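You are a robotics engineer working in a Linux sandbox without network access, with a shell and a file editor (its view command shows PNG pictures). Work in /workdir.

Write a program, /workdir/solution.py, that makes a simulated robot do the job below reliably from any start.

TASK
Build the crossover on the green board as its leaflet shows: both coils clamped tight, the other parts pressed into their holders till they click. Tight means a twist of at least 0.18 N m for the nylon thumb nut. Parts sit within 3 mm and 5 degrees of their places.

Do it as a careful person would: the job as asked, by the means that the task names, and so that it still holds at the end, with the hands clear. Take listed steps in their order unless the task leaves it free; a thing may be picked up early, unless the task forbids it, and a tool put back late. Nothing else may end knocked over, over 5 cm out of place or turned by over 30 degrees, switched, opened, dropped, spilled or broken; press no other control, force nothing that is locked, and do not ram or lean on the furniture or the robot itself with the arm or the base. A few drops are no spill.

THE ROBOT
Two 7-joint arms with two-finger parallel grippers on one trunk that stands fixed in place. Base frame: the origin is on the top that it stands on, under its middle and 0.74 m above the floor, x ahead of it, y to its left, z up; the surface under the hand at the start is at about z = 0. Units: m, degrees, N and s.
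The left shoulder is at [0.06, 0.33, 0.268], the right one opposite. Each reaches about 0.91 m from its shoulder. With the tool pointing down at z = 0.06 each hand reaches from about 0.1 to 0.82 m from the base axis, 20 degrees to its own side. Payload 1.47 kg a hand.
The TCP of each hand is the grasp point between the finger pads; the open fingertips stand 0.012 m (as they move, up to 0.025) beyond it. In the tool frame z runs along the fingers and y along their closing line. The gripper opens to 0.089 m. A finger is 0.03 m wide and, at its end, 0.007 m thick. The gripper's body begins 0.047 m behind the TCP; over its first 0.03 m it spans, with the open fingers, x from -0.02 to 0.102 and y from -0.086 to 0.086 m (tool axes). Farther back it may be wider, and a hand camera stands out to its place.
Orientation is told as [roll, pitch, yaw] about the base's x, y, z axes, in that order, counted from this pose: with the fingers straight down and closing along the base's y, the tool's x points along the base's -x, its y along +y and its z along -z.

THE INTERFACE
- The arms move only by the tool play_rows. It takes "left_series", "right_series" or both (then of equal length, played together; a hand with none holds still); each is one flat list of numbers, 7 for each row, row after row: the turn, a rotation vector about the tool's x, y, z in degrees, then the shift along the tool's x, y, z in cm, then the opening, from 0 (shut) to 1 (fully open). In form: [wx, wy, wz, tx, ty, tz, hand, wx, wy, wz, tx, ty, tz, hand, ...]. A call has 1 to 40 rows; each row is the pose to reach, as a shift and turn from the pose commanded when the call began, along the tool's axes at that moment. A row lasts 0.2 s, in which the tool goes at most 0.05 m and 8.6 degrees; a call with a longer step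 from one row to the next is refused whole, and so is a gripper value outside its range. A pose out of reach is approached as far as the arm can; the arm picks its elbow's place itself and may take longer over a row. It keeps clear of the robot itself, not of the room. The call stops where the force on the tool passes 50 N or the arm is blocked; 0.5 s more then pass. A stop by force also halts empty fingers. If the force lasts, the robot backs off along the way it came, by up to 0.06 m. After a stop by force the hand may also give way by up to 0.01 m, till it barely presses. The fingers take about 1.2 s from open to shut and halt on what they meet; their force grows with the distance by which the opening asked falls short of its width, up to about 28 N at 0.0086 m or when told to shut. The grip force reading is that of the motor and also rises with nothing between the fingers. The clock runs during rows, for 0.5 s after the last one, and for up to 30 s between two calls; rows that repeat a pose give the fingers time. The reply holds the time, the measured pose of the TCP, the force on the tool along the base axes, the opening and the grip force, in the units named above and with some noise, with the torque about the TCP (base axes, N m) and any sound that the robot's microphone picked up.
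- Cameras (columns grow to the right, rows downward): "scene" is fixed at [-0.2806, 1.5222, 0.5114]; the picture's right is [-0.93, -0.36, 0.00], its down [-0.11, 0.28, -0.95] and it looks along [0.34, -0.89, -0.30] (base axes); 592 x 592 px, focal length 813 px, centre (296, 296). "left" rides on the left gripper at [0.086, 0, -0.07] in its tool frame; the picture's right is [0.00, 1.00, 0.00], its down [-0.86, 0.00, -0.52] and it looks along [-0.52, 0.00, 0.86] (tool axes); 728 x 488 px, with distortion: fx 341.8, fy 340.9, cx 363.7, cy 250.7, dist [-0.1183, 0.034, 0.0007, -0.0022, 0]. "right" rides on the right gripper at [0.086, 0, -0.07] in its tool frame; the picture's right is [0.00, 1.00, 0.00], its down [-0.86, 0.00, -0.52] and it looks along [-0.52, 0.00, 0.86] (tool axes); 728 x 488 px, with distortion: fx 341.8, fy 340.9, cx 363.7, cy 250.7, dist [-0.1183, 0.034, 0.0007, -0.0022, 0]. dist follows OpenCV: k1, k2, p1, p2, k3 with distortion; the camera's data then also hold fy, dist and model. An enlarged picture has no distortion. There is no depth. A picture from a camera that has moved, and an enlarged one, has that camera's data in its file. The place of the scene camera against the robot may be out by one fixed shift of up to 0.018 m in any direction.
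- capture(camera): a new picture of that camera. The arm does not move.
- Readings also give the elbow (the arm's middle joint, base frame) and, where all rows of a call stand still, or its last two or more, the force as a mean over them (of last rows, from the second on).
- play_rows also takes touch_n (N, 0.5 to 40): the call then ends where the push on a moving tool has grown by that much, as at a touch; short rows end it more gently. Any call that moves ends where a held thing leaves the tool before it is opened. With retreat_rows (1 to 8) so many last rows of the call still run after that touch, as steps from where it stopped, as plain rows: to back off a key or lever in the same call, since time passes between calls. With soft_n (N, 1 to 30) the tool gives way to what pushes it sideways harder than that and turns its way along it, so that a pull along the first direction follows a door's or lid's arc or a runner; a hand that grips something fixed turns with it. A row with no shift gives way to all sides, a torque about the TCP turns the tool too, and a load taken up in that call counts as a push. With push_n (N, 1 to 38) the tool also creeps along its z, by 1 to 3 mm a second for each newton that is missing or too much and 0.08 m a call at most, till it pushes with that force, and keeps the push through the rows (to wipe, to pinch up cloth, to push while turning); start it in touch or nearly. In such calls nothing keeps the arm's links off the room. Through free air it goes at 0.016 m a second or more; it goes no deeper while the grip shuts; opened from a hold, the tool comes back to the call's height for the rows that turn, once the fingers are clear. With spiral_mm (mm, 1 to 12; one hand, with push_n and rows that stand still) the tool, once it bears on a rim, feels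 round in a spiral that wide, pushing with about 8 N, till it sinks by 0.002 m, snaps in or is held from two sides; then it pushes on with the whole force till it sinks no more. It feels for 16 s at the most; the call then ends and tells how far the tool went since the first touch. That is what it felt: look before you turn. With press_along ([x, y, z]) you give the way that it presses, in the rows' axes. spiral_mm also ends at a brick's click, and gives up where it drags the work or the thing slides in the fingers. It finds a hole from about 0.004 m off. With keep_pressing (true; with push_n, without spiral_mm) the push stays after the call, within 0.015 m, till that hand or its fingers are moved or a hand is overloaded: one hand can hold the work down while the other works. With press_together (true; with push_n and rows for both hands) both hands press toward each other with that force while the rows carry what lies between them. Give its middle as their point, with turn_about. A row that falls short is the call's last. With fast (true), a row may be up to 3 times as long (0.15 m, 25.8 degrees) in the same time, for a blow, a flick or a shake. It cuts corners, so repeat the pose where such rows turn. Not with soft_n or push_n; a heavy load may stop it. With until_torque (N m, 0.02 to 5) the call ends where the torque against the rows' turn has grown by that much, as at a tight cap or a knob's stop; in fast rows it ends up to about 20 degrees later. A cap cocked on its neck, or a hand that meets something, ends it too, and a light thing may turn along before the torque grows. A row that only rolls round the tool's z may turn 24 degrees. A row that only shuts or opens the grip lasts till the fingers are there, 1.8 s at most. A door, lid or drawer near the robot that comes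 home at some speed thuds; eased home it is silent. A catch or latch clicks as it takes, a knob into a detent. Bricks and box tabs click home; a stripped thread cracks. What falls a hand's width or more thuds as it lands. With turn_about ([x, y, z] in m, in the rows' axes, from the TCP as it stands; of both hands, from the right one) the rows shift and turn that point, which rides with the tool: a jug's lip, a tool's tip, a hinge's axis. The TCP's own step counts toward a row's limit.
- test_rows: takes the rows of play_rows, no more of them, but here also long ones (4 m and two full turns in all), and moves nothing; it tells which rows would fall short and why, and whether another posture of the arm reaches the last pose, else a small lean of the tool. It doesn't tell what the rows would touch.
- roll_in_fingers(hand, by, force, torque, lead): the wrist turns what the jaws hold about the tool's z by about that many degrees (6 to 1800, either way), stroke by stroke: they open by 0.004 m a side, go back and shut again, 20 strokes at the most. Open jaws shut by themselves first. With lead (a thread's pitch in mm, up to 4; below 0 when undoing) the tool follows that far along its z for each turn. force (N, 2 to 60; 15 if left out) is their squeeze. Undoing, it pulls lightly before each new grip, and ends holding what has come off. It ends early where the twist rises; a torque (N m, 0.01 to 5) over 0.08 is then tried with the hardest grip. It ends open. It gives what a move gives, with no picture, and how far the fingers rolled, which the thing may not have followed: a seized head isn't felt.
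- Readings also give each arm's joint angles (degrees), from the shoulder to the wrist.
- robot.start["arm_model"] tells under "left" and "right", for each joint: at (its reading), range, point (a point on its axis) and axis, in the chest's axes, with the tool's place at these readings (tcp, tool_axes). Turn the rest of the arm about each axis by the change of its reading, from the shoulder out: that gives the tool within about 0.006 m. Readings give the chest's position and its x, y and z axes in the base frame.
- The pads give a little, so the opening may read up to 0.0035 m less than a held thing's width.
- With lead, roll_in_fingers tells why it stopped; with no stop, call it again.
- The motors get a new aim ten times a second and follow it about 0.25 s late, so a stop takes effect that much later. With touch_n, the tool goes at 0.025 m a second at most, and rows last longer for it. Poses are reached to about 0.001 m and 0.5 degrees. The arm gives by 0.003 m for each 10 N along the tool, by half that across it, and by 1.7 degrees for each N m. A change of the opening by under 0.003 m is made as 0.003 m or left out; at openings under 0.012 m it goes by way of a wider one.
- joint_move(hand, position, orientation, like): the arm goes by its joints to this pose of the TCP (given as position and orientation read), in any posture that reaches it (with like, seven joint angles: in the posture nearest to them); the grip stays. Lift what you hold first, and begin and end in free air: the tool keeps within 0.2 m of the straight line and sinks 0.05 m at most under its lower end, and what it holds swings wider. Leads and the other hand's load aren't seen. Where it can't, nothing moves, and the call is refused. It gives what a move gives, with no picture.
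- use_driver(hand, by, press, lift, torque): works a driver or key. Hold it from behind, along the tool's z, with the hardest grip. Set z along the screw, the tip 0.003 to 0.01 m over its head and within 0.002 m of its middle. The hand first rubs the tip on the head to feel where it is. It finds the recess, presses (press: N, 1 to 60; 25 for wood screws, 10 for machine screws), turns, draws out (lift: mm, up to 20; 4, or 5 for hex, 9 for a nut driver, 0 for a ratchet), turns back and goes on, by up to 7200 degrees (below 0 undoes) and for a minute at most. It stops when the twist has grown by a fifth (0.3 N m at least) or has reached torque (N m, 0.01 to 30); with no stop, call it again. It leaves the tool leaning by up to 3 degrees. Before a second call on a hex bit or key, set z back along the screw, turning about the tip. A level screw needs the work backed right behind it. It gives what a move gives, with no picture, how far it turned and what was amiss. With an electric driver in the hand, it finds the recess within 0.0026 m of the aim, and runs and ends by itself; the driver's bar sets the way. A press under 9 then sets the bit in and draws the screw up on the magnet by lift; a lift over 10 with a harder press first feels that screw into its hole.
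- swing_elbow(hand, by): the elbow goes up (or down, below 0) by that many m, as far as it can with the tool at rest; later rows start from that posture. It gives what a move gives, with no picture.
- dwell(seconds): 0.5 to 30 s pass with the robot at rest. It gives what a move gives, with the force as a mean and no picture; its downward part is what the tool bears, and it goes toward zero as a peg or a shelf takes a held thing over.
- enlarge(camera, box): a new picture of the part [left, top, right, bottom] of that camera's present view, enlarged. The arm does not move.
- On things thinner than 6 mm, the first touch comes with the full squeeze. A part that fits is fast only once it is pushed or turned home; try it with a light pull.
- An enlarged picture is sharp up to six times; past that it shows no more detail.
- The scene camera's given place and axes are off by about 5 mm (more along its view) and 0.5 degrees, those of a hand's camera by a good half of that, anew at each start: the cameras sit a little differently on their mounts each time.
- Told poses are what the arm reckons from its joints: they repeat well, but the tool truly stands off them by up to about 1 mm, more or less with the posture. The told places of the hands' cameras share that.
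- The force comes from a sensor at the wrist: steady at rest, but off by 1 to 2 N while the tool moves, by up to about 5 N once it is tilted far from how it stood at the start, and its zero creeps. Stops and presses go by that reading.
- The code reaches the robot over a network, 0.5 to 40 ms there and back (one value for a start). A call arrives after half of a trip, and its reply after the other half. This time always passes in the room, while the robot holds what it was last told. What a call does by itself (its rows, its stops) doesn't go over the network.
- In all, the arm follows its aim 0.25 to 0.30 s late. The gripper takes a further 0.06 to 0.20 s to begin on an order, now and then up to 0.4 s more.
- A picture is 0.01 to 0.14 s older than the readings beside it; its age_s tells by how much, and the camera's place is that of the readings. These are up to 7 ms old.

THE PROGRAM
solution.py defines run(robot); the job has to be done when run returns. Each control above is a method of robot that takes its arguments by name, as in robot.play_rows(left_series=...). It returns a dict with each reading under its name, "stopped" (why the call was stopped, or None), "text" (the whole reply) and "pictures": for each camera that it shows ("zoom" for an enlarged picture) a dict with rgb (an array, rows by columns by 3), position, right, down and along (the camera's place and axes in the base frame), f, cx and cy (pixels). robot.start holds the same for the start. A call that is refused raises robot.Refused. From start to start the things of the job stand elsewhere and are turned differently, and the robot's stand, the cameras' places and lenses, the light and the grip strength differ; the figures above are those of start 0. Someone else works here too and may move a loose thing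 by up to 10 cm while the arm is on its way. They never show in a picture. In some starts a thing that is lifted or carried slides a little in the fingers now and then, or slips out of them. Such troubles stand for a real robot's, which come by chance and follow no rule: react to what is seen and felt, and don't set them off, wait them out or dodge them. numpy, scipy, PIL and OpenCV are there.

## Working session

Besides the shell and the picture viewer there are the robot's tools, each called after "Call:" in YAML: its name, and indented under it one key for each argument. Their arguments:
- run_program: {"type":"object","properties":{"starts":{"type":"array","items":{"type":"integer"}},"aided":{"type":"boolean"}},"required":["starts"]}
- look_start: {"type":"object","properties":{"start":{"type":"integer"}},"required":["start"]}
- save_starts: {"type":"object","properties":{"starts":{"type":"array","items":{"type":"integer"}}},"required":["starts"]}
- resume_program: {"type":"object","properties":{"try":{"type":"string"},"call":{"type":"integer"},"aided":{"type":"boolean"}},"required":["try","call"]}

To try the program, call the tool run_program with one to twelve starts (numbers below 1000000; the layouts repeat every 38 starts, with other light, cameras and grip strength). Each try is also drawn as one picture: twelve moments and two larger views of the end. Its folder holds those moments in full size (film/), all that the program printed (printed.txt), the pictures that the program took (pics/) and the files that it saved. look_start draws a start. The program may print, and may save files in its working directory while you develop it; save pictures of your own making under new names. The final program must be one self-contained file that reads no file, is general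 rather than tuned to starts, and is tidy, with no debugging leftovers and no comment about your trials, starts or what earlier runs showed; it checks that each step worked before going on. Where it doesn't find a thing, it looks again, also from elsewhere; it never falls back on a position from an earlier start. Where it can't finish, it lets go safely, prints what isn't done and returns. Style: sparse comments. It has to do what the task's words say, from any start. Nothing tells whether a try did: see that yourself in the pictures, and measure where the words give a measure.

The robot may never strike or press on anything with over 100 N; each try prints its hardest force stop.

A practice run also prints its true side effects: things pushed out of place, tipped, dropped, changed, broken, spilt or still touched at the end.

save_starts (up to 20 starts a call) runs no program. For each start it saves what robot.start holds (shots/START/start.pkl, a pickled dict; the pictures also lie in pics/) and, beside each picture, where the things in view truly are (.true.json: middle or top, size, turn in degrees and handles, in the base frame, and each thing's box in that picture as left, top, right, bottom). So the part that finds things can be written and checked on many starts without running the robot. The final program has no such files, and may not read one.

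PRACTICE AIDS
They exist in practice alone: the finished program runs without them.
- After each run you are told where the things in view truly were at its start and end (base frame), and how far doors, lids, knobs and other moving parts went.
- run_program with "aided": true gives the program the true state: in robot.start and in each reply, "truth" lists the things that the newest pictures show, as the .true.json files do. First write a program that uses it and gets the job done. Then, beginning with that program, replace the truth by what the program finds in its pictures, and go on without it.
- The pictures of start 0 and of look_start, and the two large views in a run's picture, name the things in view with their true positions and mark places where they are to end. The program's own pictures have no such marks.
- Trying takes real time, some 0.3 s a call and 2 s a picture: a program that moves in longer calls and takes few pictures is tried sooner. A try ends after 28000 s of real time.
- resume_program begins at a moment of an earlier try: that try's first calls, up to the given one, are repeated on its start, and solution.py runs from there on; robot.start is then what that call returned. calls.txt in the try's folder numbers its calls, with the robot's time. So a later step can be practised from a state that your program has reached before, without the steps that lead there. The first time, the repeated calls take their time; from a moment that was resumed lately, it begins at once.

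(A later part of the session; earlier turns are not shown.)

```bash
cd /workdir && cat src/b_arm.py src/c_vision.py
```

```text
# ---------------------------------------------------------------- the robot

FINGER_HALF = 0.015
CAMERA_MOUNT = pose(np.column_stack([Y, unit(np.array([-0.857, 0, -0.515])), unit(np.array([-0.515, 0, 0.857]))]),
                    (0.086, 0, -0.07))
TRUNK = [
    block(shift((0, 0, 0.025)), (0.102, 0.102, 0.05), True),
    block(shift((0, 0, 0.07)), (0.08, 0.08, 0.04), True),
    block(shift((-0.024, 0, 0.098)), (0.205, 0.068, 0.036)),
    block(shift((-0.01, 0, 0.1)) @ turn(-13 * Y) @ shift(0.4 * Z), (0.056, 0.056, 0.8), True),
]


def fingertip(width):
    """How far the fingertips stand beyond the TCP at this opening."""
    return np.sqrt(0.055 ** 2 - (width / 2 - 0.0085) ** 2) - 0.0295


def hand_balls(width):
    """Balls (x, y, z, radius) in the tool's frame that cover the hand."""
    tip, side = fingertip(width), width / 2
    half = [(x, side + 0.0035, tip - back, 0.0035)
            for x in (-0.0115, -0.004, 0.004, 0.0115) for back in (0.0035, 0.011)]
    half += [(x, side + 0.007, tip - back, 0.008) for x in (-0.008, 0.008) for back in (0.024, 0.037)]
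    half += [(0, side + 0.013, tip - 0.05, 0.015), (0, side + 0.021, -0.048, 0.019), (0, side + 0.021, -0.068, 0.021),
             (0, 0.025, -0.095, 0.04), (0, 0.012, -0.13, 0.044), (0.086, 0.011, -0.068, 0.022)]
    middle = [(0.075, 0, -0.1, 0.02), (0.055, 0, -0.13, 0.02), (0, 0, -0.17, 0.045), (0, 0, -0.22, 0.047),
              (0, 0, -0.26, 0.05)]
    return np.vstack([half, np.multiply(half, (1, -1, 1, 1)), middle])


class Arm:
    LINK_RADII = np.array([0.06, 0.06, 0.06, 0.058, 0.056, 0.056, 0.054, 0.056, 0.056, 0.052, 0.04, 0.046, 0.052])
    UPPER_ARM, WRIST = 5, 10
    SEEDS = np.radians([(0, 0, swivel, 120, *wrist, 0) for swivel in (0, 25, -25, 55, -55)
                        for wrist in ((0, 55), (160 * np.sign(-swivel or 1), -35))])

    def __init__(self, name, start):
        model, chest = start['arm_model'][name], np.array(start['chest position'])
        self.name = name
        self.axes = unit(np.array(model['axis']))
        self.points = np.array(model['point']) + chest
        self.at = np.radians(model['at'])
        self.low, self.high = np.radians(model['range']).T
        u, _, v = np.linalg.svd(np.transpose(model['tool_axes']))
        self.tool_at = pose(u @ v, np.array(model['tcp']) + chest)
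        self.cross = np.cross(np.eye(3), self.axes[:, None])
        self.base = self.points[0] * (1, 1, 0)
        self.side = np.sign(self.base[1])
        self.pedestal = [block(shift(self.base + 0.006 * Z), (0.128, 0.128, 0.012), True),
                         block(shift(self.base + 0.12 * Z), (0.135, 0.135, 0.24), True),
                         block(shift(self.base + (-0.065, 0, 0.03)), (0.06, 0.07, 0.06))]
        self.mount = CAMERA_MOUNT
        self.load = self.hold = None
        self.read(start)
        self.aim, self.opening = self.tool, min(self.width, OPEN)
        self.rest_pose = downward((0.24, 0.54 * self.side, 0.4), 170 * self.side)
        self.rest = self.postures(self.rest_pose[None])[0][0]

    def read(self, reply):
        self.tool = from_angles(reply[self.name + '_position'], reply[self.name + '_orientation'])
        self.joints = np.radians(reply[self.name + '_joint angles'])
        self.width = reply[self.name + '_grip_width']
        self.force = np.array(reply[self.name + '_contact_force'])

    def forward(self, joints):
        angles = (joints - self.at)[..., None, None]
        turns = np.eye(3) + np.sin(angles) * self.cross + (1 - np.cos(angles)) * (self.cross @ self.cross)
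        chain = np.tile(np.eye(4), (len(joints), 1, 1))
        axes, points = np.empty((2, len(joints), 7, 3))
        for i in range(7):
            axes[:, i] = chain[:, :3, :3] @ self.axes[i]
            points[:, i] = chain[:, :3, :3] @ self.points[i] + chain[:, :3, 3]
            chain[:, :3, :3] = chain[:, :3, :3] @ turns[:, i]
            chain[:, :3, 3] = points[:, i] - chain[:, :3, :3] @ self.points[i]
        return chain @ self.tool_at, axes, points

    @staticmethod
    def least_motion(columns, error):
        error = error * 0.1 / np.maximum(np.linalg.norm(error, axis=1, keepdims=True), 0.1)
        normal = columns.transpose(0, 2, 1) @ columns + 2e-4 * np.eye(6)
        return (columns @ np.linalg.solve(normal, error[..., None]))[..., 0]

    def follow(self, goals, joints, rounds=6):
        """Postures that rows lead to from these, and whether they reach the goals."""
        for _ in range(rounds):
            tools, axes, points = self.forward(joints)
            twist = np.cross(tools[:, :3, :3], goals[:, :3, :3], axis=1).sum(2)
            error = np.hstack([goals[:, :3, 3] - tools[:, :3, 3], 0.1 * twist])
            columns = np.dstack([np.cross(axes, tools[:, None, :3, 3] - points), 0.2 * axes])
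            joints = joints + self.least_motion(columns, error)
        return joints, (np.linalg.norm(error, axis=1) < MM) & self.in_range(joints)

    def in_range(self, joints):
        return ((joints > self.low + 0.04) & (joints < self.high - 0.04)).all(-1)

    @staticmethod
    def awkwardness(joints):
        """Grows with a swivelled elbow, a rolled forearm, a stretched arm and a wrist near its singularity."""
        return (0.6 * np.abs(joints[:, 2]) + 0.4 * np.abs(joints[:, 4]) + 2 * np.maximum(0.9 - joints[:, 3], 0)
                + 4 * np.maximum(0.35 - np.abs(np.sin(joints[:, 5])), 0))

    def postures(self, goals):
        """All postures found for the goals, and the goal that each belongs to."""
        lines, line_of = np.unique(goals[:, :3, 2:].round(5) + 0.0, axis=0, return_inverse=True)
        seeds = len(self.SEEDS)
        lines, joints = np.repeat(lines, seeds, 0), np.tile(self.SEEDS, (len(lines), 1))
        wrist = lines[..., 1] - 0.25 * lines[..., 0] - self.base
        joints[:, 0] = np.arctan2(wrist[:, 1], wrist[:, 0]) * self.axes[0, 2] - joints[:, 2]
        for _ in range(20):
            tools, axes, points = self.forward(joints)
            pointing = tools[:, None, :3, 2]
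            error = np.hstack([lines[..., 1] - tools[:, :3, 3], 0.2 * (lines[..., 0] - pointing[:, 0])])
            columns = np.dstack([np.cross(axes, tools[:, None, :3, 3] - points), 0.2 * np.cross(axes, pointing)])
            columns[:, 2] = 0
            joints = joints + self.least_motion(columns, error)
        index = np.repeat(np.arange(len(goals)), seeds)
        rows = line_of.ravel()[index] * seeds + np.tile(np.arange(seeds), len(goals))
        have, want, joints = tools[rows, :3, 0], goals[index, :3, 0], joints[rows]
        joints[:, 6] += np.arctan2((np.cross(have, want) * axes[rows, 6]).sum(1), (have * want).sum(1))
        joints = (joints + np.pi) % (2 * np.pi) - np.pi
        found = (np.linalg.norm(error[rows], axis=1) < 0.5 * MM) & self.in_range(joints)
        return joints[found], index[found]

    def balls(self, joints, width):
        """Middles and radii of balls that cover the links (first) and the hand."""
        tools, axes, points = self.forward(joints)
        shoulder, elbow, wrist = points[:, 1], points[:, 3], points[:, 5]
        bend = wrist + axes[:, 4] * ((elbow - wrist) * axes[:, 4]).sum(1, keepdims=True) * 0.72
        upper, fore, outer = points[:, 2] - shoulder, wrist - bend, self.side * axes
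        links = [shoulder, shoulder - 0.075 * outer[:, 1], shoulder + 0.27 * upper - 0.055 * outer[:, 1],
                 shoulder + 0.5 * upper - 0.01 * outer[:, 1], shoulder + 0.75 * upper, elbow, elbow + 0.07 * outer[:, 3],
                 (elbow + bend) / 2 + 0.05 * outer[:, 3], bend, bend + 0.33 * fore,
                 bend + 0.68 * fore + 0.055 * outer[:, 5], wrist + 0.055 * outer[:, 5], wrist]
        hand = hand_balls(width)
        if self.load:
            hand = np.vstack([hand, [*inverse(self.hold)[:3, 3], np.linalg.norm(self.load.kind.size) / 2]])
        middles = hand[:, :3] @ tools[:, :3, :3].transpose(0, 2, 1) + tools[:, None, :3, 3]
        return np.hstack([np.stack(links, 1), middles]), np.r_[self.LINK_RADII, hand[:, 3]]


# ---------------------------------------------------------------- pictures

MARGIN = 50
TABLE, GREY, GREEN, BLUE, RED, ORANGE, YELLOW = range(7)
# Each hue as logarithms of red and blue over green, counted from the table's.
PALETTE = {
    TABLE: [(0, 0), (0.04, -0.08)],
    GREY: [(-0.14, 0.25)],
    GREEN: [(-0.38, 0.07), (-0.7, -0.08)],
    BLUE: [(-0.3, 0.62), (-0.55, 0.82)],
    RED: [(0.3, 0.17), (0.7, 0.03), (1.2, 0.08)],
    ORANGE: [(0.27, -0.22), (0.45, -0.6), (0.52, -1.1)],
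    YELLOW: [(-0.08, -0.45), (0, -0.8), (0.08, -1.2)],
}


def sample(image, pixels):
    grid = np.float32(pixels).reshape(-1, pixels.shape[-2], 2)
    values = cv2.remap(image, grid, None, cv2.INTER_LINEAR if image.dtype == np.float32 else cv2.INTER_NEAREST)
    return values.reshape(pixels.shape[:-1] + image.shape[2:])


def grown(mask, pixels):
    brush = cv2.getStructuringElement(cv2.MORPH_ELLIPSE, (2 * abs(pixels) + 1,) * 2)
    return (cv2.dilate if pixels > 0 else cv2.erode)(np.uint8(mask), brush) > 0


class View:
    """A picture from a hand's camera, without distortion."""

    def __init__(self, picture, arm, arms):
        self.arm, self.tool, rgb = arm, arm.tool, picture['rgb']
        self.focal = np.array([picture['f'], picture.get('fy', picture['f'])])
        self.centre = np.array([picture['cx'], picture['cy']])
        self.filled = np.ones(rgb.shape[:2], np.uint8)
        if 'dist' in picture:
            lens = np.vstack([np.c_[np.diag(self.focal), self.centre], Z])
            size = tuple(side + 2 * MARGIN for side in rgb.shape[1::-1])
            maps = cv2.initUndistortRectifyMap(lens, np.array(picture['dist']), None,
                                               lens + np.outer(X + Y, MARGIN * Z), size, cv2.CV_32FC1)
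            rgb = cv2.remap(rgb, *maps, cv2.INTER_CUBIC, borderMode=cv2.BORDER_REPLICATE)
            self.filled, self.centre = cv2.remap(self.filled, *maps, cv2.INTER_NEAREST), self.centre + MARGIN
        self.tones = cv2.GaussianBlur(np.log(np.float32(rgb) + 12), (0, 0), 0.8)
        self.balls = [each.balls(each.joints[None], each.width) for each in arms]
        self.fixed, self.masks = TRUNK + arms[0].pedestal + arms[1].pedestal, {}

    @property
    def camera(self):
        return self.tool @ self.arm.mount

    @property
    def eye(self):
        return self.camera[:3, 3]

    def project(self, points):
        local = placed(inverse(self.camera), points)
        return local[..., :2] / np.maximum(local[..., 2:], 0.01) * self.focal + self.centre

    def on_level(self, pixels, height):
        rays = np.insert((pixels - self.centre) / self.focal, 2, 1, -1) @ self.camera[:3, :3].T
        return self.eye + rays * (height - self.eye[2]) / np.minimum(rays[..., 2:], -0.01)

    def cover(self, solids):
        mask = np.zeros_like(self.filled)
        for solid in solids:
            points = placed(solid.pose, corners(solid))
            points = points[(points - self.eye) @ self.camera[:3, 2] > 0.02]
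            if len(points) > 2:
                cv2.fillConvexPoly(mask, cv2.convexHull(np.int32(self.project(points) * 8)), 1, shift=3)
        return mask > 0

    @cached_property
    def shown(self):
        """Where the picture is not taken up by the robot."""
        mask = self.filled & ~self.cover(self.fixed)
        for middles, radii in self.balls:
            depths = (middles[0] - self.eye) @ self.camera[:3, 2]
            for pixel, radius, depth in zip(self.project(middles[0]), radii, depths):
                if depth > radius + 0.02:
                    cv2.circle(mask, np.int32(pixel), int(self.focal[0] * (radius + 2 * MM) / depth), 0, -1)
        return mask

    @cached_property
    def steps(self):
        """Gradients of the tones, with their angles doubled so that both ways across an edge count alike."""
        right, down = (cv2.Sobel(self.tones, -1, *order, scale=1 / 8) for order in ((1, 0), (0, 1)))
        return np.dstack([(right ** 2 - down ** 2).mean(2), 2 * (right * down).mean(2)])

    @cached_property
    def steepness(self):
        return np.sqrt(cv2.magnitude(self.steps[..., 0], self.steps[..., 1]))

    @cached_property
    def edges(self):
        """A pyramid of the edges, in which weak and strong ones peak alike."""
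        peaks = cv2.dilate(self.steepness, np.ones((5, 5), np.uint8))
        levels = [self.steps / (peaks[..., None] ** 2 + 0.018 ** 2)]
        while len(levels) < 5:
            levels.append(cv2.pyrDown(levels[-1]))
        return levels

    @cached_property
    def chroma(self):
        return self.tones[..., ::2] - self.tones[..., 1:2]

    @cached_property
    def hues(self):
        hues, colours = zip(*[(hue, colour) for hue, colours in PALETTE.items() for colour in colours])
        red, blue = cv2.split(self.chroma - self.arm.table_chroma)
        return np.uint8(hues)[np.argmin([(red - r) ** 2 + (blue - b) ** 2 for r, b in colours], 0)]

    @cached_property
    def light(self):
        """Brightness, counted from that of the table nearby."""
        bright, table = self.tones.max(2), np.float32(self.hues == TABLE) + 1e-3
        sums = [cv2.GaussianBlur(cv2.resize(image, None, fx=1 / 8, fy=1 / 8, interpolation=cv2.INTER_AREA), (0, 0), 4)
                for image in (bright * table, table)]
        return bright - cv2.resize(sums[0] / sums[1], bright.shape[::-1])


# ---------------------------------------------------------------- fitting shapes to edges

def ring(radius, height, count=48):
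    angles = np.linspace(0, 2 * np.pi, count + 1)
    return np.c_[radius * np.cos(angles), radius * np.sin(angles), np.full(count + 1, height)]


def corners(solid):
    if solid.round:
        return np.vstack([ring(solid.round, side * solid.half[2], 24) for side in (1, -1)])
    return np.array(list(product((1, -1), repeat=3))) * solid.half


def pieces(line):
    return np.stack([line[:-1], line[1:]], 1)


def straight(start, end, pitch):
    return pieces(np.linspace(start, end, int(np.linalg.norm(end - start) / pitch) + 4)[1:-1])


def outline(solid, eye, pitch=0.002):
    """The edges of a solid that face the eye, in short pieces."""
    eye, half, lines = placed(inverse(solid.pose), eye), solid.half, []
    if solid.round:
        for side in (1, -1):
            arcs = pieces(ring(solid.round, side * half[2], int(2 * np.pi * solid.round / pitch) + 8))
            lines.append(arcs[(side * eye[2] > half[2]) | (arcs.mean(1)[:, :2] @ eye[:2] > solid.round ** 2)])
            swing = side * np.arccos(solid.round / max(np.hypot(*eye[:2]), solid.round))
            foot = solid.round * heading(np.degrees(np.arctan2(eye[1], eye[0]) + swing))
            lines.append(straight(foot - half * Z, foot + half * Z, pitch)[:None if swing else 0])
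    else:
        for axis, *sides in product(range(3), (1, -1), (1, -1)):
            outward, way = np.roll((0, *sides), axis), np.roll(X, axis)
            if (outward * eye > half).any():
                lines.append(straight((outward - way) * half, (outward + way) * half, pitch))
    return placed(solid.pose, np.vstack(lines))


def part_edges(kind, matrix, eye):
    edges = outline(solid_of(kind, matrix), eye)
    if kind.shape == 'disc':
        side = np.sign((eye - matrix[:3, 3]) @ matrix[:3, 2])
        edges = np.vstack([edges, placed(matrix, pieces(ring(0.0033, side * kind.size[2] / 2, 12)))])
    return edges


def rims(board, margin=0.0):
    solids = []
    for kind, _, place in STEPS:
        if kind.shape != 'disc':
            rim, height = 2 * (RIM_WIDTH[kind.shape] + margin), RIM_HEIGHT[kind.shape]
            size = (kind.size[1] + rim, kind.size[0] + rim, height)
            solids.append(block(board @ shift(place + height / 2 * Z), size, kind.shape == 'can'))
    return solids


def board_edges(board, eye):
    sheet = block(board, (*np.multiply(BOARD_HALF, 2), 0))
    mouths = [block(solid.pose @ shift(solid.half * Z), solid.half * (2, 2, 0), solid.round > 0) for solid in rims(board, -0.003)]
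    tops = [outline(solid, placed(solid.pose, Z), 0.004) for solid in [sheet] + mouths]
    return np.vstack(tops + [outline(solid, eye, 0.004) for solid in rims(board)])


def evolve(merit, size, count, rounds):
    """The offset, in standard deviations, at which a merit is greatest."""
    random, mean, root = np.random.default_rng(0), np.zeros(size), np.eye(size)
    for number in range(rounds):
        tries = mean + random.normal(size=(count * (1 if number else 3), size)) @ root.T
        best = tries[np.argsort(-merit(tries, root))[:count // 8]]
        root = np.linalg.cholesky((best - mean).T @ (best - mean) / len(best) + 1e-8 * np.eye(size))
        mean = best.mean(0)
    return mean


def align(sights, spread, caution=0.003, count=160, rounds=16):
    """Small moves that lay edges onto those in the pictures, and how well they then lie.

    A sight is a view, the edges' pieces and the frames in which they may move. For each frame the
    spread gives how far, as three shifts and three turns.
    """
    spread, fits = np.ravel(spread), []
    for view, edges, frames in sights:
        points, ends = edges.mean(1), view.project(edges)
        pixels, (right, down) = view.project(points), (ends[:, 1] - ends[:, 0]).T
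        moves = [np.broadcast_to(axis, points.shape) if shifts else np.cross(np.radians(axis), points - matrix[:3, 3])
                 for matrix in frames for shifts in (True, False) for axis in matrix[:3, :3].T]
        slopes = [(view.project(points + 1e-3 * far * move) - pixels) * 1e3 for far, move in zip(spread, moves) if far]
        facing = np.c_[down ** 2 - right ** 2, -2 * right * down] / (np.hypot(right, down)[:, None] + 1e-6)
        if len(edges):
            fits.append((view, np.float32(pixels), np.float32(slopes).reshape(len(slopes), -1), np.float32(facing)))
    length = sum(np.linalg.norm(facing, axis=1).sum() for *_, facing in fits) + 1e-6

    def agreement(tries, root):
        total = np.zeros(len(tries))
        for view, pixels, slopes, facing in fits:
            level = int(np.clip(np.log2(np.sqrt(((root.T @ slopes) ** 2).sum(0).mean()) + 1e-6), 0, 4))
            moved = pixels + (np.float32(tries) @ slopes).reshape(len(tries), -1, 2)
            total += sample(view.edges[level], moved / 2 ** level).reshape(len(tries), -1) @ facing.ravel() * 1.6 ** level
        return total / length

    size = np.count_nonzero(spread)
    best = evolve(lambda tries, root: agreement(tries, root) - caution * (tries ** 2).sum(1), size, count, rounds)
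    offsets = np.zeros(len(spread))
    offsets[spread > 0] = best * spread[spread > 0]
    return [shift(row[:3]) @ turn(row[3:]) for row in offsets.reshape(-1, 6)], agreement(best[None], np.zeros((size, size)))[0]


def in_sight(view, edges, solids=()):
    return edges[sample(view.shown & ~view.cover(solids), view.project(edges.mean(1))) > 0]


# ---------------------------------------------------------------- finding things

def ground(xs, ys, pitch):
    return np.dstack(np.meshgrid(np.arange(*xs, pitch), np.arange(*ys, pitch), 0, indexing='ij'))


def readings(views, image, points):
    """What each view's image holds at some points; NaN where it does not show them."""
    values = []
    for view in views:
        pixels = view.project(points)
        value = np.float32(sample(image(view), pixels))
        value[sample(view.shown, pixels) == 0] = np.nan
        values.append(value)
    return np.array(values)


def share(values):
    """Mean over the views that show a point."""
    return np.nansum(values, 0) / np.maximum(np.isfinite(values).sum(0), 1)


def table_chroma(views):
    colours = readings(views, lambda view: view.chroma, ground((0.1, 0.45), (-0.35, 0.35), 0.01)).reshape(-1, 2)
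    middle = np.nanmedian(colours, 0)
    return np.median(colours[np.linalg.norm(colours - middle, axis=1) < 0.1], 0)


def on_table(far, swing):
    return far, far, 0, 0, 0, swing


def fit_board(views, board, spread, solids=()):
    (move,), quality = align([(view, in_sight(view, board_edges(board, view.eye), solids), [board]) for view in views], spread, 0)
    return board @ move, quality


def find_board(views):
    cells = ground((0, 0.7), (-0.7, 0.7), 0.005) + BOARD_TOP * Z
    green = share(readings(views, lambda view: np.uint8(view.hues == GREEN), cells)) > 0.3
    count, labels, stats, _ = cv2.connectedComponentsWithStats(np.uint8(grown(grown(green, 3), -3)))
    if count < 2:
        return None
    patch = cells[labels == 1 + stats[1:, cv2.CC_STAT_AREA].argmax()]
    middle, (first, second), yaw = cv2.minAreaRect(np.float32(patch[:, :2]))
    guesses = [shift((*middle, BOARD_TOP)) @ turn((yaw + 90 * (first > second) + half) * Z) for half in (0, 180)]
    board, quality = max((fit_board(views, guess, on_table(0.008, 3)) for guess in guesses), key=lambda fit: fit[1])
    return board if quality > 0.15 else None


def calibrate(arm, views, board):
    """Finds how the camera sits on its mount from views of the board; returns where they show the board."""
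    for part in (1, 0.4):
        sights = [(view, in_sight(view, board_edges(board, view.eye)), [board, view.camera]) for view in views]
        (move, slip), _ = align(sights, part * np.array([on_table(0.003, 0.5), (0.002,) * 3 + (0.3,) * 3]), 0, 240, 26)
        board, arm.mount = board @ move, arm.mount @ inverse(slip)
    return board


def find_leaflet(views, board):
    """The frame at the middle of the leaflet's foot, if it stands behind the board."""
    half, lean = LEAFLET_SIZE[0] / 2, turn(LEAFLET_LEAN * Y)
    border = np.array([(0, y, 0.012) for y in np.linspace(-half, half, 16)[1:-1]]
                      + [(0, y, z) for y in (0.012 - half, half - 0.012) for z in np.linspace(0.02, 0.12, 6)])
    beside = np.vstack([border[:14] * (1, 1, 0) - 0.012 * X, placed(lean, border[14:] * (1, 1.12, 1))])
    points = np.vstack([placed(lean, border), beside])
    guess = shift(board[:3, 3] * (1, 1, 0) + 0.2 * X)

    def foot(offset):
        return guess @ shift((0.05 * offset[0], 0.1 * offset[1], 0)) @ turn(8 * offset[2] * Z)

    def merit(tries, _=None):
        hues = readings(views, lambda view: view.hues, np.array([placed(foot(offset), points) for offset in tries]))
        wanted = np.repeat([GREY, TABLE], len(border))
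        return share(np.where(np.isnan(hues), np.nan, hues == wanted)).mean(1)

    best = evolve(merit, 3, 200, 10)
    return foot(best) if merit([best])[0] > 0.75 else None


def resting(kind):
    """Ways in which a part can rest on the table, leaving out those that look alike."""
    return [shift(reach_along(kind, rest, Z) * Z) @ rest for rest in (turn(90 * X), np.eye(4), turn(90 * Y))[:2 + (kind.shape == 'box')]]


def coloured(view, colour):
    """Where a view has the colour of a kind of part."""
    if colour not in view.masks:
        hues, light = view.hues, view.light
        if colour == 'white':
            mask = (hues == GREY) & (light > 0.1)
        elif colour == 'black':
            mask = (hues == GREY) & (light < 0.1) | (light < -1)
        elif colour == 'coil':
            mask = (hues == GREY) | (hues == ORANGE) | (light < -1)
        else:
            mask = hues == {'green': GREEN, 'blue': BLUE, 'red': RED, 'orange': ORANGE, 'yellow': YELLOW}[colour]
        view.masks[colour] = np.uint8(grown(grown(mask, 2), -2))
    return view.masks[colour]


COMPASS = ring(1, 0, 16)[:-1, :2]


def guesses(view, kind, solids):
    """Poses that would explain the blots of a part's colour in a view, each with its misfit."""
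    mask = grown(grown(coloured(view, kind.colour) & view.shown & ~view.cover(solids), -1), 1)
    shape, found = corners(solid_of(kind, np.eye(4))), []
    for contour in cv2.findContours(np.uint8(mask), cv2.RETR_EXTERNAL, cv2.CHAIN_APPROX_SIMPLE)[0]:
        extent = (contour[:, 0] @ COMPASS.T).max(0) + 0.5
        middle = extent @ COMPASS / 8
        place = view.on_level(middle, 0.01)
        scale = view.focal[0] / ((place - view.eye) @ view.camera[:3, 2])
        if scale < 400 or not 0.5 < 2 * (extent - COMPASS @ middle).max() / scale / np.linalg.norm(kind.size) < 1.4:
            continue
        for rest in resting(kind):
            place = view.on_level(middle, rest[2, 3]) * (1, 1, 0)
            poses = shift(place) @ HALF_TURN @ rest
            errors = extent - (view.project(shape @ poses[:, :3, :3].transpose(0, 2, 1) + poses[:, None, :3, 3]) @ COMPASS.T).max(1)
            misfits = (errors - errors @ COMPASS @ COMPASS.T / 8).std(1) / scale + np.abs(errors.mean(1)) / scale / 2
            if misfits.min() < 0.004:
                found.append((misfits.min(), poses[misfits.argmin()]))
    return found


HALF_TURN = np.array([turn(yaw * Z) for yaw in range(0, 180, 6)])


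def colour_match(view, kind, matrix):
    """How much more of the part's colour there is inside its outline than around it."""
    inside = view.project(placed(matrix, np.array(list(product((-0.3, -0.1, 0.1, 0.3), repeat=3))) * kind.size))
    border = view.project(placed(matrix, corners(solid_of(kind, np.eye(4))))) - inside.mean(0)
    around = inside.mean(0) + 1.35 * (border @ COMPASS.T).max(0)[:, None] * COMPASS
    mask = coloured(view, kind.colour)
    return sample(mask, inside).mean() - sample(mask & view.shown, around).mean()


def shows(view, kind, matrix, solids=()):
    pixels = view.project(placed(matrix, corners(solid_of(kind, np.eye(4)))))
    return sample(view.shown & ~view.cover(solids), pixels).mean() > 0.7


def fit_part(views, kind, matrix, far, swing):
    """A resting part's pose from views that show it, and how well they bear it out."""
    for part in (1, 0.3):
        level = shift(matrix[:3, 3])
        sights = [(view, in_sight(view, part_edges(kind, matrix, view.eye)), [level]) for view in views]
        spread = on_table(far * part, swing * part * (kind.shape == 'box' or abs(matrix[2, 2]) < 0.5))
        (move,), quality = align(sights, spread, count=96, rounds=10)
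        matrix = level @ move @ inverse(level) @ matrix
    return matrix, quality, np.mean([colour_match(view, kind, matrix) for view in views])
```

```bash
cd /workdir && cat src/d_motion.py src/e_plan.py
```

```text
# ---------------------------------------------------------------- moving without collisions

Way = namedtuple('Way', 'cost arm joints hover goal')
HOVER = 0.085
LEAST_GAP = 0.0015
TRANSIT_GAP = 0.02
JOINT_SWEEP = (0.7, 0.7, 0.4, 0.5, 0.3, 0.3, 0.12)


def board_solids(board):
    studs = [block(board @ shift(place), (0.006, 0.006, 2 * (kind.size[2] + STUD_OVER_COIL)), True)
             for kind, _, place in STEPS if kind in (LARGE_COIL, SMALL_COIL)]
    return [block(board @ shift(-BOARD_TOP / 2 * Z), (0.201, 0.291, BOARD_TOP))] + rims(board) + studs


def leaflet_solids(foot):
    return [block(foot @ turn(LEAFLET_LEAN * Y) @ shift((0.003, 0, 0.149)), (0.016, 0.43, 0.31)),
            block(foot @ shift((0.14, 0, 0.08)), (0.12, 0.42, 0.16))]


class Mover:
    def __init__(self, robot):
        self.robot = robot
        self.arms = [Arm(name, robot.start) for name in ('left', 'right')]
        self.things, self.scenery, self.barred, self.board = [], [], [], None
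        self.floor = SURVEY_FLOOR
        self.random = np.random.default_rng(0)

    def other(self, arm):
        return self.arms[arm is self.arms[0]]

    def solids(self, skip=None):
        loads = [arm.load for arm in self.arms]
        solids = TRUNK + self.arms[0].pedestal + self.arms[1].pedestal + self.scenery
        solids += [solid_of(thing.kind, thing.pose) for thing in self.things if thing not in (skip, *loads)]
        return solids + (board_solids(self.board) if self.board is not None else [])

    def gaps(self, arm, joints, width, skip=None, neighbour=None):
        """Least distance of the arm from anything around it, and from the table."""
        middles, radii = arm.balls(joints, width)
        upper, wrist, other = arm.UPPER_ARM, arm.WRIST, self.other(arm)
        others, other_radii = neighbour or other.balls(other.rest[None], OPEN)
        big, others_big = radii > 0.004, other_radii > 0.004
        other_radii = other_radii + np.where(other_radii > 0.044, 0.03, 0.01)
        lowest = (middles[..., 2] - radii).min(initial=1)
        solids = [solid for solid in self.solids(skip) if solid.pose[2, 3] + np.linalg.norm(solid.half) > lowest - 0.04]
        gaps = [(distances(middles[:, upper:], solids).min(2) - radii[upper:]).min(1),
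                ball_gaps(middles[:, wrist:], radii[wrist:], middles[:, :upper], radii[:upper] + 0.016),
                ball_gaps(middles[:, big], radii[big], others[:, others_big], other_radii[others_big])]
        return np.min(gaps, 0), (middles[..., 2] - radii)[:, wrist:].min(1) - self.floor

    def hand_gaps(self, goals, width, skip):
        hand = hand_balls(width)
        middles = hand[:, :3] @ goals[:, :3, :3].transpose(0, 2, 1) + goals[:, None, :3, 3]
        return (distances(middles, self.solids(skip)).min(2) - hand[:, 3]).min(1)

    def ways(self, arm, goals, width, back=HOVER, skip=None, neighbour=None, straight=False):
        """For each goal, the best way to come to it from a hover pose; None where there is none."""
        goals, ways = np.array(goals), [None] * len(goals)
        away = unit((0 if straight else Z) - goals[:, :3, 2]) * back
        allowed = self.hand_gaps(goals, width, skip) > LEAST_GAP
        for barred in [goal for owner, goal in self.barred if owner is arm]:
            allowed &= np.abs((goals - barred) * (1, 1, 1, 60)).max((1, 2)) > 0.2
        if not allowed.any():
            return ways
        joints, index = arm.postures(goals[allowed])
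        index, cost = np.flatnonzero(allowed)[index], arm.awkwardness(joints)
        load, arm.load = arm.load, None
        for part in (0, 0.15, 0.4, 0.65, 1) if back else (1,):
            if not len(index):
                break
            stops = goals[index]
            stops[:, :3, 3] += away[index] * part
            joints, reached = arm.follow(stops, joints, 4 if part else 1)
            gap, height = self.gaps(arm, joints, width, skip or load, neighbour)
            cost += 20 * np.maximum(0.012 - gap, 0)
            keep = reached & (gap > LEAST_GAP) & (height > 0.5 * MM)
            for k in np.flatnonzero(keep & (part > 0.5)):
                i, total = index[k], cost[k] + 0.15 * np.abs(joints[k] - arm.joints).max() + 3 * (1 - part)
                if not ways[i] or total < ways[i].cost:
                    ways[i] = Way(total, arm, joints[k], stops[k], goals[i])
            joints, index, cost = joints[keep], index[keep], cost[keep]
        arm.load = load
        return ways

    def best_way(self, *arguments, **options):
        return min(filter(None, self.ways(*arguments, **options)), key=lambda way: way.cost, default=None)

    def passable(self, arm, start, end, neighbour):
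        sweep = (np.abs(end - start) * JOINT_SWEEP).max()
        parts = np.linspace(0, 1, int(sweep / 0.02) + 3)
        path = start + parts[:, None] * (end - start)
        places = arm.forward(path)[0][:, :3, 3]
        line = places[0] + parts[:, None] * (places[-1] - places[0])
        if np.linalg.norm(places - line, axis=1).max() > 0.17 or places[:, 2].min() < line[:, 2].min() - 0.04:
            return False
        gap = np.minimum(*self.gaps(arm, path, arm.width, neighbour=neighbour))
        near_ends = np.minimum(gap[0] + 0.1 * sweep * parts, gap[-1] + 0.1 * sweep * (1 - parts)) - 3 * MM
        return (gap >= np.minimum(near_ends, TRANSIT_GAP)).all()

    def waypoints(self, arm, start, end, neighbour):
        """Clear postures near both ends and between them."""
        along, raised, astray = self.random.random((3, 240, 1))
        vias = start + np.clip(1.6 * along - 0.3, 0, 1) * (end - start)
        vias[:, 1:6] += raised * (arm.rest - vias)[:, 1:6] * np.sin(np.pi * along)
        vias += self.random.normal(0, 0.5, vias.shape) * astray
        gap = np.minimum(*self.gaps(arm, vias, arm.width, None, neighbour))
        return vias[arm.in_range(vias) & (gap > 1.3 * TRANSIT_GAP) & (np.abs(np.sin(vias[:, 5])) > 0.2)][:90]

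    def route(self, arm, end, detour):
        """Postures that lead to the given one along clear, straight lines of the joints."""
        other = self.other(arm)
        neighbour = other.balls(other.joints[None], other.width)
        if not detour and self.passable(arm, arm.joints, end, neighbour):
            return [end]
        nodes = np.vstack([arm.joints, end, self.waypoints(arm, arm.joints, end, neighbour)])
        lengths = np.linalg.norm((nodes - nodes[:, None]) * JOINT_SWEEP, axis=2) + 0.25
        lengths[0, 1] = lengths[1, 0] = 0
        clear = set()
        for _ in range(400):
            onward, path = dijkstra(lengths, indices=1, return_predecessors=True)[1], [0]
            if onward[0] < 0:
                break
            while path[-1] != 1:
                path.append(onward[path[-1]])
            for a, b in sorted(set(zip(path, path[1:])) - clear, key=min):
                if not self.passable(arm, nodes[a], nodes[b], neighbour):
                    lengths[a, b] = lengths[b, a] = 0
                    break
                clear.add((a, b))
            else:
                return [*nodes[path[1:-1]], end]
        raise NoWay(f'no clear route for the {arm.name} arm')

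    def call(self, control, **arguments):
        try:
            reply = getattr(self.robot, control)(**arguments)
        except self.robot.Refused as refusal:
            raise NoWay(f'{control} was refused: {refusal}') from None
        for arm in self.arms:
            arm.read(reply)
        return reply

    def check_load(self, arm):
        if arm.load and arm.width < min(arm.load.kind.size) / 2:
            thing, arm.load = arm.load, None
            thing.pose, thing.lost = arm.tool @ inverse(arm.hold), True
            raise Trouble(f'the {thing.kind.name} slipped out of the {arm.name} hand')

    def travel(self, arm, joints, goal):
        for attempt in range(3):
            try:
                for via in self.route(arm, joints, detour=attempt > 0):
                    self.swing(arm, via, goal if via is joints else None)
                return
            except NoWay:
                if attempt == 2:
                    raise

    def swing(self, arm, joints, goal=None):
        """One line of the joints, taken in halves where the robot will not take it whole."""
        tool = arm.forward(joints[None])[0][0] if goal is None else goal
        try:
            reply = self.call('joint_move', hand=arm.name, position=tool[:3, 3].tolist(),
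                              orientation=to_angles(tool), like=np.degrees(joints).tolist())
        except NoWay:
            whole = np.abs(joints - arm.joints).max()
            if whole < 0.35:
                raise
            self.swing(arm, (arm.joints + joints) / 2)
            if np.abs(joints - arm.joints).max() > 0.8 * whole:
                raise
            return self.swing(arm, joints, goal)
        arm.aim = arm.tool if reply['stopped'] else tool
        if reply['stopped']:
            self.grip(arm, arm.opening)
            raise Trouble(f'the {arm.name} arm was stopped: {reply["stopped"]}')
        self.check_load(arm)

    def park(self, arm):
        if np.abs(arm.joints - arm.rest).max() > 0.15:
            self.travel(arm, arm.rest, arm.rest_pose)

    def hover(self, way):
        if not self.other(way.arm).load:
            self.park(self.other(way.arm))
        try:
            self.travel(way.arm, way.joints, way.hover)
        except NoWay:
            self.barred.append((way.arm, way.goal))
            raise

    def rows(self, arm, goal, step, pause=0):
        change = inverse(arm.aim) @ goal
        spin, way = rotation_of(change), change[:3, 3]
        count = int(np.clip(np.ceil(max(np.linalg.norm(way) / step, np.linalg.norm(spin) / 8)), 1, 40 - pause))
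        parts = np.minimum(np.arange(1, count + pause + 1) / count, 1)
        return {arm.name + '_series': [float(value) for part in parts
                                       for value in (*spin * part, *way * 100 * part, arm.opening / OPEN)]}

    def reaches(self, arm, goal):
        return 'short' not in self.robot.test_rows(**self.rows(arm, goal, 0.02))['text']

    def move(self, arm, goal, step=0.04, pause=0, **feel):
        reply = self.call('play_rows', **self.rows(arm, goal, step, pause), **feel)
        arm.aim = arm.tool if reply['stopped'] or 'push_n' in feel else goal
        self.check_load(arm)
        return reply

    def press(self, arm, force, pause=5, **feel):
        return self.move(arm, arm.aim, pause=pause, push_n=force, press_along=(-arm.aim[2, :3]).tolist(), **feel)

    def move_freely(self, arm, goal):
        reply = self.move(arm, goal)
        if reply['stopped'] or np.linalg.norm((arm.tool - goal)[:3, 3]) > 4 * MM:
            if arm.load:
                self.grip(arm, arm.opening)
            raise Trouble(f'the {arm.name} hand fell short: {reply["stopped"]}')

    def grip(self, arm, opening):
        arm.opening = min(opening, OPEN)
        self.move(arm, arm.aim)


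# ---------------------------------------------------------------- choosing grasps

Pick = namedtuple('Pick', 'way hold')
PLAY = 0.014
TABLE_GAP = 0.0015
EXCHANGE_GAP = 0.003
EXCHANGE_PLACES = [(0.28, 0, 0.21), (0.24, 0, 0.25), (0.3, 0, 0.34)]


def seat_pose(board, step):
    return board @ frame(Y, Z, np.add(step.place, step.kind.size[2] / 2 * Z))


def spins(kind):
    """Turns about its own axis that leave a part as it is."""
    return [turn(yaw * Z) for yaw in (range(0, 360, 20) if kind.shape != 'box' else [0])]


def nearest_alike(kind, matrix, other):
    """Of the poses in which a part looks the same, the one that is nearest to another."""
    if kind.shape == 'box':
        return matrix
    axis = matrix[:3, 2] * (np.sign(matrix[:3, 2] @ other[:3, 2]) if kind.shape == 'disc' else 1)
    if axis @ other[:3, 2] < 0:
        return matrix
    return pose((onto(other[:3, 2], axis) @ other)[:3, :3], matrix[:3, 3])


def top_holds(kind, lean, height=0.0):
    """Holds from above for seating a part, with the fingertips at least this far over its foot."""
    least = {'disc': 0.002 if kind is NUT else 0.005, 'box': 0.009, 'can': 0.016}[kind.shape]
    tips = max(least, height) - kind.size[2] / 2 + FINGER_HALF * np.sin(np.radians(lean))
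    return [frame(side * X, -Z, tips * Z) @ turn(angle * Y) @ shift(-fingertip(kind.size[1]) * Z)
            for side in ((1, -1) if kind.shape == 'box' else (1,)) for angle in {lean, -lean}]


def is_long(kind):
    """Whether a finger of one hand fits between the other's fingers on the part's ends."""
    return kind.size[0] > 2 * FINGER_HALF + 0.01


def side_hold(kind, face):
    """Hold on the ends of a lying part that leaves its top free for the other hand."""
    length, depth, height = kind.size
    covered = height / 2 + 0.008 if is_long(kind) else height / 2 + (0.003 if kind.shape == 'can' else -0.002)
    tcp = face * (fingertip(length) + TABLE_GAP - depth / 2) * Y + (covered - height / 2 - FINGER_HALF) * Z
    return frame(-Z, -face * Y, tcp)


def held_from_above(kind, hold):
    """Whether a part can be seated as it is held, without the fingers meeting the rim."""
    tips = placed(hold, [(side * FINGER_HALF, 0, fingertip(kind.size[1])) for side in (1, -1)])[:, 2] + kind.size[2] / 2
    return (hold[2, 2] < (-0.998 if kind is NUT else -0.96) and abs(hold[1, 1]) > 0.95 and abs(hold[0, 3]) < 0.01
            and tips.min() > RIM_HEIGHT.get(kind.shape, -0.001) + 0.001 and tips.mean() < kind.size[2] - 0.005)


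def plain_hold(kind, hold):
    """The same hold on a round part, told so that it closes along y from above and along x from the side."""
    if kind.shape == 'disc' and hold[2, 2] > 0:
        hold = turn(180 * X) @ hold
    if kind.shape == 'box' or abs(hold[2, 1]) > 0.5:
        return hold
    closing = np.degrees(np.arctan2(hold[1, 1], hold[0, 1]))
    wanted = -90 if hold[2, 2] < -0.9 else 180 * round(closing / 180)
    return turn((wanted - closing) * Z) @ hold


def squared(kind, matrix, closing, width):
    """A part's pose once the fingers have shut on it to this width; None if the width does not fit it."""
    if abs(2 * reach_along(kind, matrix, closing) - width - MM) < 3.5 * MM:
        return matrix
    for axis in np.argsort(-np.abs(closing @ matrix[:3, :3]))[:2]:
        along = matrix[:3, axis] * np.sign(closing @ matrix[:3, axis])
        if abs(kind.size[axis] - width - MM) < 3.5 * MM and along @ closing > 0.5:
            return pose((onto(along, closing) @ matrix)[:3, :3], matrix[:3, 3])
    return None


def settled(kind, matrix, floor):
    """A pose laid flat on the face that is nearest to facing down."""
    up = np.argmax(np.abs(matrix[2, :3]))
    if kind.shape != 'box':
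        axis = matrix[:3, 2] * (np.sign(matrix[2, 2]) if kind.shape == 'disc' and up == 2 else 1)
        level = unit(axis * (1, 1, 0))
        flat = frame(X, Z * np.sign(axis[2]), 0) if up == 2 else frame(np.cross(Z, level), level, 0)
    else:
        rising = matrix[:3, up] * np.sign(matrix[2, up])
        flat = onto(rising, Z) @ matrix
    return pose(flat[:3, :3], (*matrix[:2, 3], floor + reach_along(kind, flat, Z)))


def taker_holds(kind, hold, lean):
    """Holds from above that keep clear of the fingers that have the part now."""
    if abs(hold[0, 1]) < 0.95 or hold[2, 0] > -0.9 or kind.shape == 'disc':
        return []
    tip = fingertip(kind.size[0])
    edge = placed(hold, [(-FINGER_HALF, 0, tip), (-FINGER_HALF, 0, tip - kind.size[1] - 0.015)])
    height = 0 if is_long(kind) else edge[:, 2].max() + kind.size[2] / 2 + EXCHANGE_GAP
    holds = top_holds(kind, lean, height) if height < kind.size[2] - 0.007 else []
    return holds + [turn(180 * Z) @ hold for hold in holds if kind.shape == 'can']


def loose_grasp(thing, yaw, tilt, offset):
    """A tool pose that closes on a part in a level direction, tilted about it and set off to the side."""
    closing = heading(yaw)
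    across = np.cross(Z, closing)
    tool = frame(across, -Z, 0) @ turn(tilt * Y)
    lean = np.sign(tilt) or 1
    corner = (-lean * FINGER_HALF, 0, fingertip(2 * reach_along(thing.kind, thing.pose, closing)))
    foot = thing.pose[:3, 3] + (TABLE_GAP - reach_along(thing.kind, thing.pose, Z)) * Z
    return shift(foot + across * (offset - lean * FINGER_HALF * (1 - abs(tilt) / 45)) - placed(tool, corner)) @ tool


def loose_grasps(thing):
    """Grasps that only serve to move a part, the plainest first, each with how poor it is."""
    level = next(axis for axis in thing.pose[:3, :3].T if abs(axis[2]) < 0.6)
    square = np.degrees(np.arctan2(level[1], level[0]))
    stands_round = thing.kind.shape != 'box' and abs(thing.pose[2, 2]) > 0.8
    rated = []
    for yaw, tilt, offset in product(range(0, 360, 10), (0, 15, -15, 30, -28, 45, 62), (0, 0.005, -0.005, 0.009, -0.009)):
        skew = 0 if stands_round else abs((yaw + 45) % 90 - 45)
        if not (skew and tilt and offset):
            rated.append((skew / 12 + abs(tilt) / 25 + abs(offset) * 120, loose_grasp(thing, square + yaw, tilt, offset)))
    return sorted(rated, key=lambda pair: pair[0])


def resting_poses(kind, hold):
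    """Ways to lay a held part on the table from which it can be taken on to its place."""
    poses = [turn(angle * X) for angle in ((0, 180) if kind.shape == 'disc' else (90, -90, 0))]
    return [rest for rest in poses if abs((rest @ hold)[2, 1]) < 0.3 and (rest @ hold)[2, 2] < -0.35]


class Planner(Mover):
    lean = 0

    def seating(self, arm, hold, step):
        seat = seat_pose(self.board, step)
        goals = [seat @ spin @ hold for spin in spins(step.kind)]
        return self.best_way(arm, goals, step.kind.size[1] + 0.008, straight=True)

    def seaters(self, step):
        """The holds with which each arm can seat the step's part, and how awkward that is."""
        for self.lean in (0, 13):
            ways = [(self.seating(arm, hold, step), hold) for arm in self.arms for hold in top_holds(step.kind, self.lean)]
            seaters = [Pick(way, hold) for way, hold in ways if way]
            if seaters:
                return seaters
        raise Stuck(f'neither hand reaches {step.label}')

    def onward_picks(self, thing, poses, seaters):
        """For each pose of a part, the best pick that needs no stop on the table afterwards."""
        kind, best = thing.kind, [None] * len(poses)
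        upright = poses[0][2, 2] > 0.98
        face = np.sign(poses[0][2, 1])
        if upright:
            options = [(way.arm, way.cost, spin, hold) for way, hold in seaters for spin in spins(kind)]
        elif abs(poses[0][2, 1]) > 0.98 and kind.shape != 'disc':
            options = [(self.other(way.arm), way.cost, np.eye(4), side_hold(kind, face)) for way, _ in seaters]
        else:
            return best
        for arm in self.arms:
            mine = [(i, *option[1:]) for i in range(len(poses)) for option in options if option[0] is arm]
            if not mine:
                continue
            goals = [poses[i] @ spin @ hold for i, _, spin, hold in mine]
            ways = self.ways(arm, goals, kind.size[upright * 1] + PLAY, skip=thing)
            for way, (i, later, _, hold) in zip(ways, mine):
                if way and (best[i] is None or way.cost + later < best[i].way.cost):
                    best[i] = Pick(way._replace(cost=way.cost + later), hold)
        return best

    def laying(self, arm, thing, hold, seaters):
        """A way to lay a held part on the table so that it can be taken on from there."""
        kind, width = thing.kind, grip_width(thing.kind, hold)
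        hand = hand_balls(width)[:16]
        for spot, rest in product(self.free_spots(thing), resting_poses(kind, hold)):
            tool = rest @ hold
            height = max(reach_along(kind, rest, Z), TABLE_GAP - (placed(tool, hand[:, :3])[:, 2] - hand[:, 3]).min())
            turns = [shift(spot) @ turn(yaw * Z) for yaw in range(0, 360, 30)]
            ways = self.ways(arm, [turned @ shift(height * Z) @ tool for turned in turns], width + PLAY, skip=thing)
            lying = shift(reach_along(kind, rest, Z) * Z) @ (np.eye(4) if kind.shape == 'disc' else rest)
            pairs = [(way, turned @ lying) for way, turned in zip(ways, turns) if way]
            if kind.shape == 'disc':
                pairs = sorted(pairs, key=lambda pair: pair[0].cost)[:1]
            if pairs and not seaters:
                return pairs[0][0]
            picks = self.onward_picks(thing, [lies for _, lies in pairs], seaters) if pairs else []
            rated = [(way.cost + pick.way.cost, way) for (way, _), pick in zip(pairs, picks) if pick]
            if rated:
                return min(rated, key=lambda pair: pair[0])[1]
        return None

    def free_spots(self, thing):
        spots = self.bare_table()
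        room = distances(spots, self.solids(thing)).min(1) - np.linalg.norm(thing.kind.size) / 2
        awkward = sum(np.maximum(np.abs(np.linalg.norm(spots - arm.base, axis=1) - 0.45) - 0.17, 0) for arm in self.arms)
        merit = np.minimum(room, 0.05) - 0.3 * awkward
        chosen = []
        for i in np.argsort(-merit):
            if room[i] > 0.015 and all(np.linalg.norm(spots[i] - spot) > 0.07 for spot in chosen):
                chosen.append(spots[i])
        return chosen[:8]

    def relay_pick(self, thing, seaters):
        """A pick after which the part can be laid down where it is easier to take."""
        picks, tried = [], 0
        for poor, grasp in loose_grasps(thing) + [(np.inf, None)]:
            while picks and picks[0].way.cost < poor + 0.8:
                pick, tried = picks.pop(0), tried + 1
                if self.laying(pick.way.arm, thing, pick.hold, seaters):
                    return pick
            if grasp is None or tried > 15:
                return None
            hold = plain_hold(thing.kind, inverse(thing.pose) @ grasp)
            if not resting_poses(thing.kind, hold):
                continue
            width = grip_width(thing.kind, hold) + PLAY
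            ways = [self.ways(arm, [grasp], width, skip=thing)[0] for arm in self.arms if width < OPEN]
            picks += [Pick(way._replace(cost=way.cost + poor), hold) for way in ways if way]
            picks.sort(key=lambda pick: pick.way.cost)

    def regrasp(self, thing, planned, hold):
        """The planned grasp on the part as it is seen now; None if it lies otherwise than thought."""
        goal = nearest_alike(thing.kind, thing.pose, planned @ inverse(hold)) @ hold
        change = inverse(planned) @ goal
        return goal if np.linalg.norm(change[:3, 3]) < 0.02 and np.linalg.norm(rotation_of(change)) < 20 else None

    def can_descend(self, arm, goal, thing):
        joints, reached = arm.follow(goal[None], arm.joints[None], 10)
        gap, height = self.gaps(arm, joints, arm.opening, thing)
        return reached[0] and gap[0] > 0 and height[0] > 0 and self.reaches(arm, goal)

    def exchange(self, giver, holds):
        """Ways for both arms to meet with the part upright between them."""
        taker, kind = self.other(giver), giver.load.kind
        for place in EXCHANGE_PLACES:
            parts = [shift(place) @ turn(yaw * Z) for yaw in range(0, 360, 15)]
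            parts = [part for part in parts if (part @ giver.hold)[1, 2] * giver.side < -0.6]
            offers = self.ways(giver, [part @ giver.hold for part in parts], giver.width + PLAY, 0.06, straight=True)
            offers = [(way, part) for way, part in zip(offers, parts) if way]
            for offer, part in sorted(offers, key=lambda pair: pair[0].cost)[:3]:
                joints = giver.follow(offer.goal[None], offer.joints[None])[0]
                middles, radii = giver.balls(joints, giver.width)
                far = np.linalg.norm(middles[0] - place, axis=1) > 0.13
                for hold in holds:
                    back = kind.size[2] / 2 - hold[2, 3] + fingertip(kind.size[1]) + 0.03
                    take = self.ways(taker, [part @ hold], kind.size[1] + PLAY, back,
                                     neighbour=(middles[:, far], radii[far]), straight=True)[0]
                    if take:
                        return offer._replace(joints=joints[0], hover=offer.goal), Pick(take, hold)
        raise Trouble('the hands find no place to meet')
```

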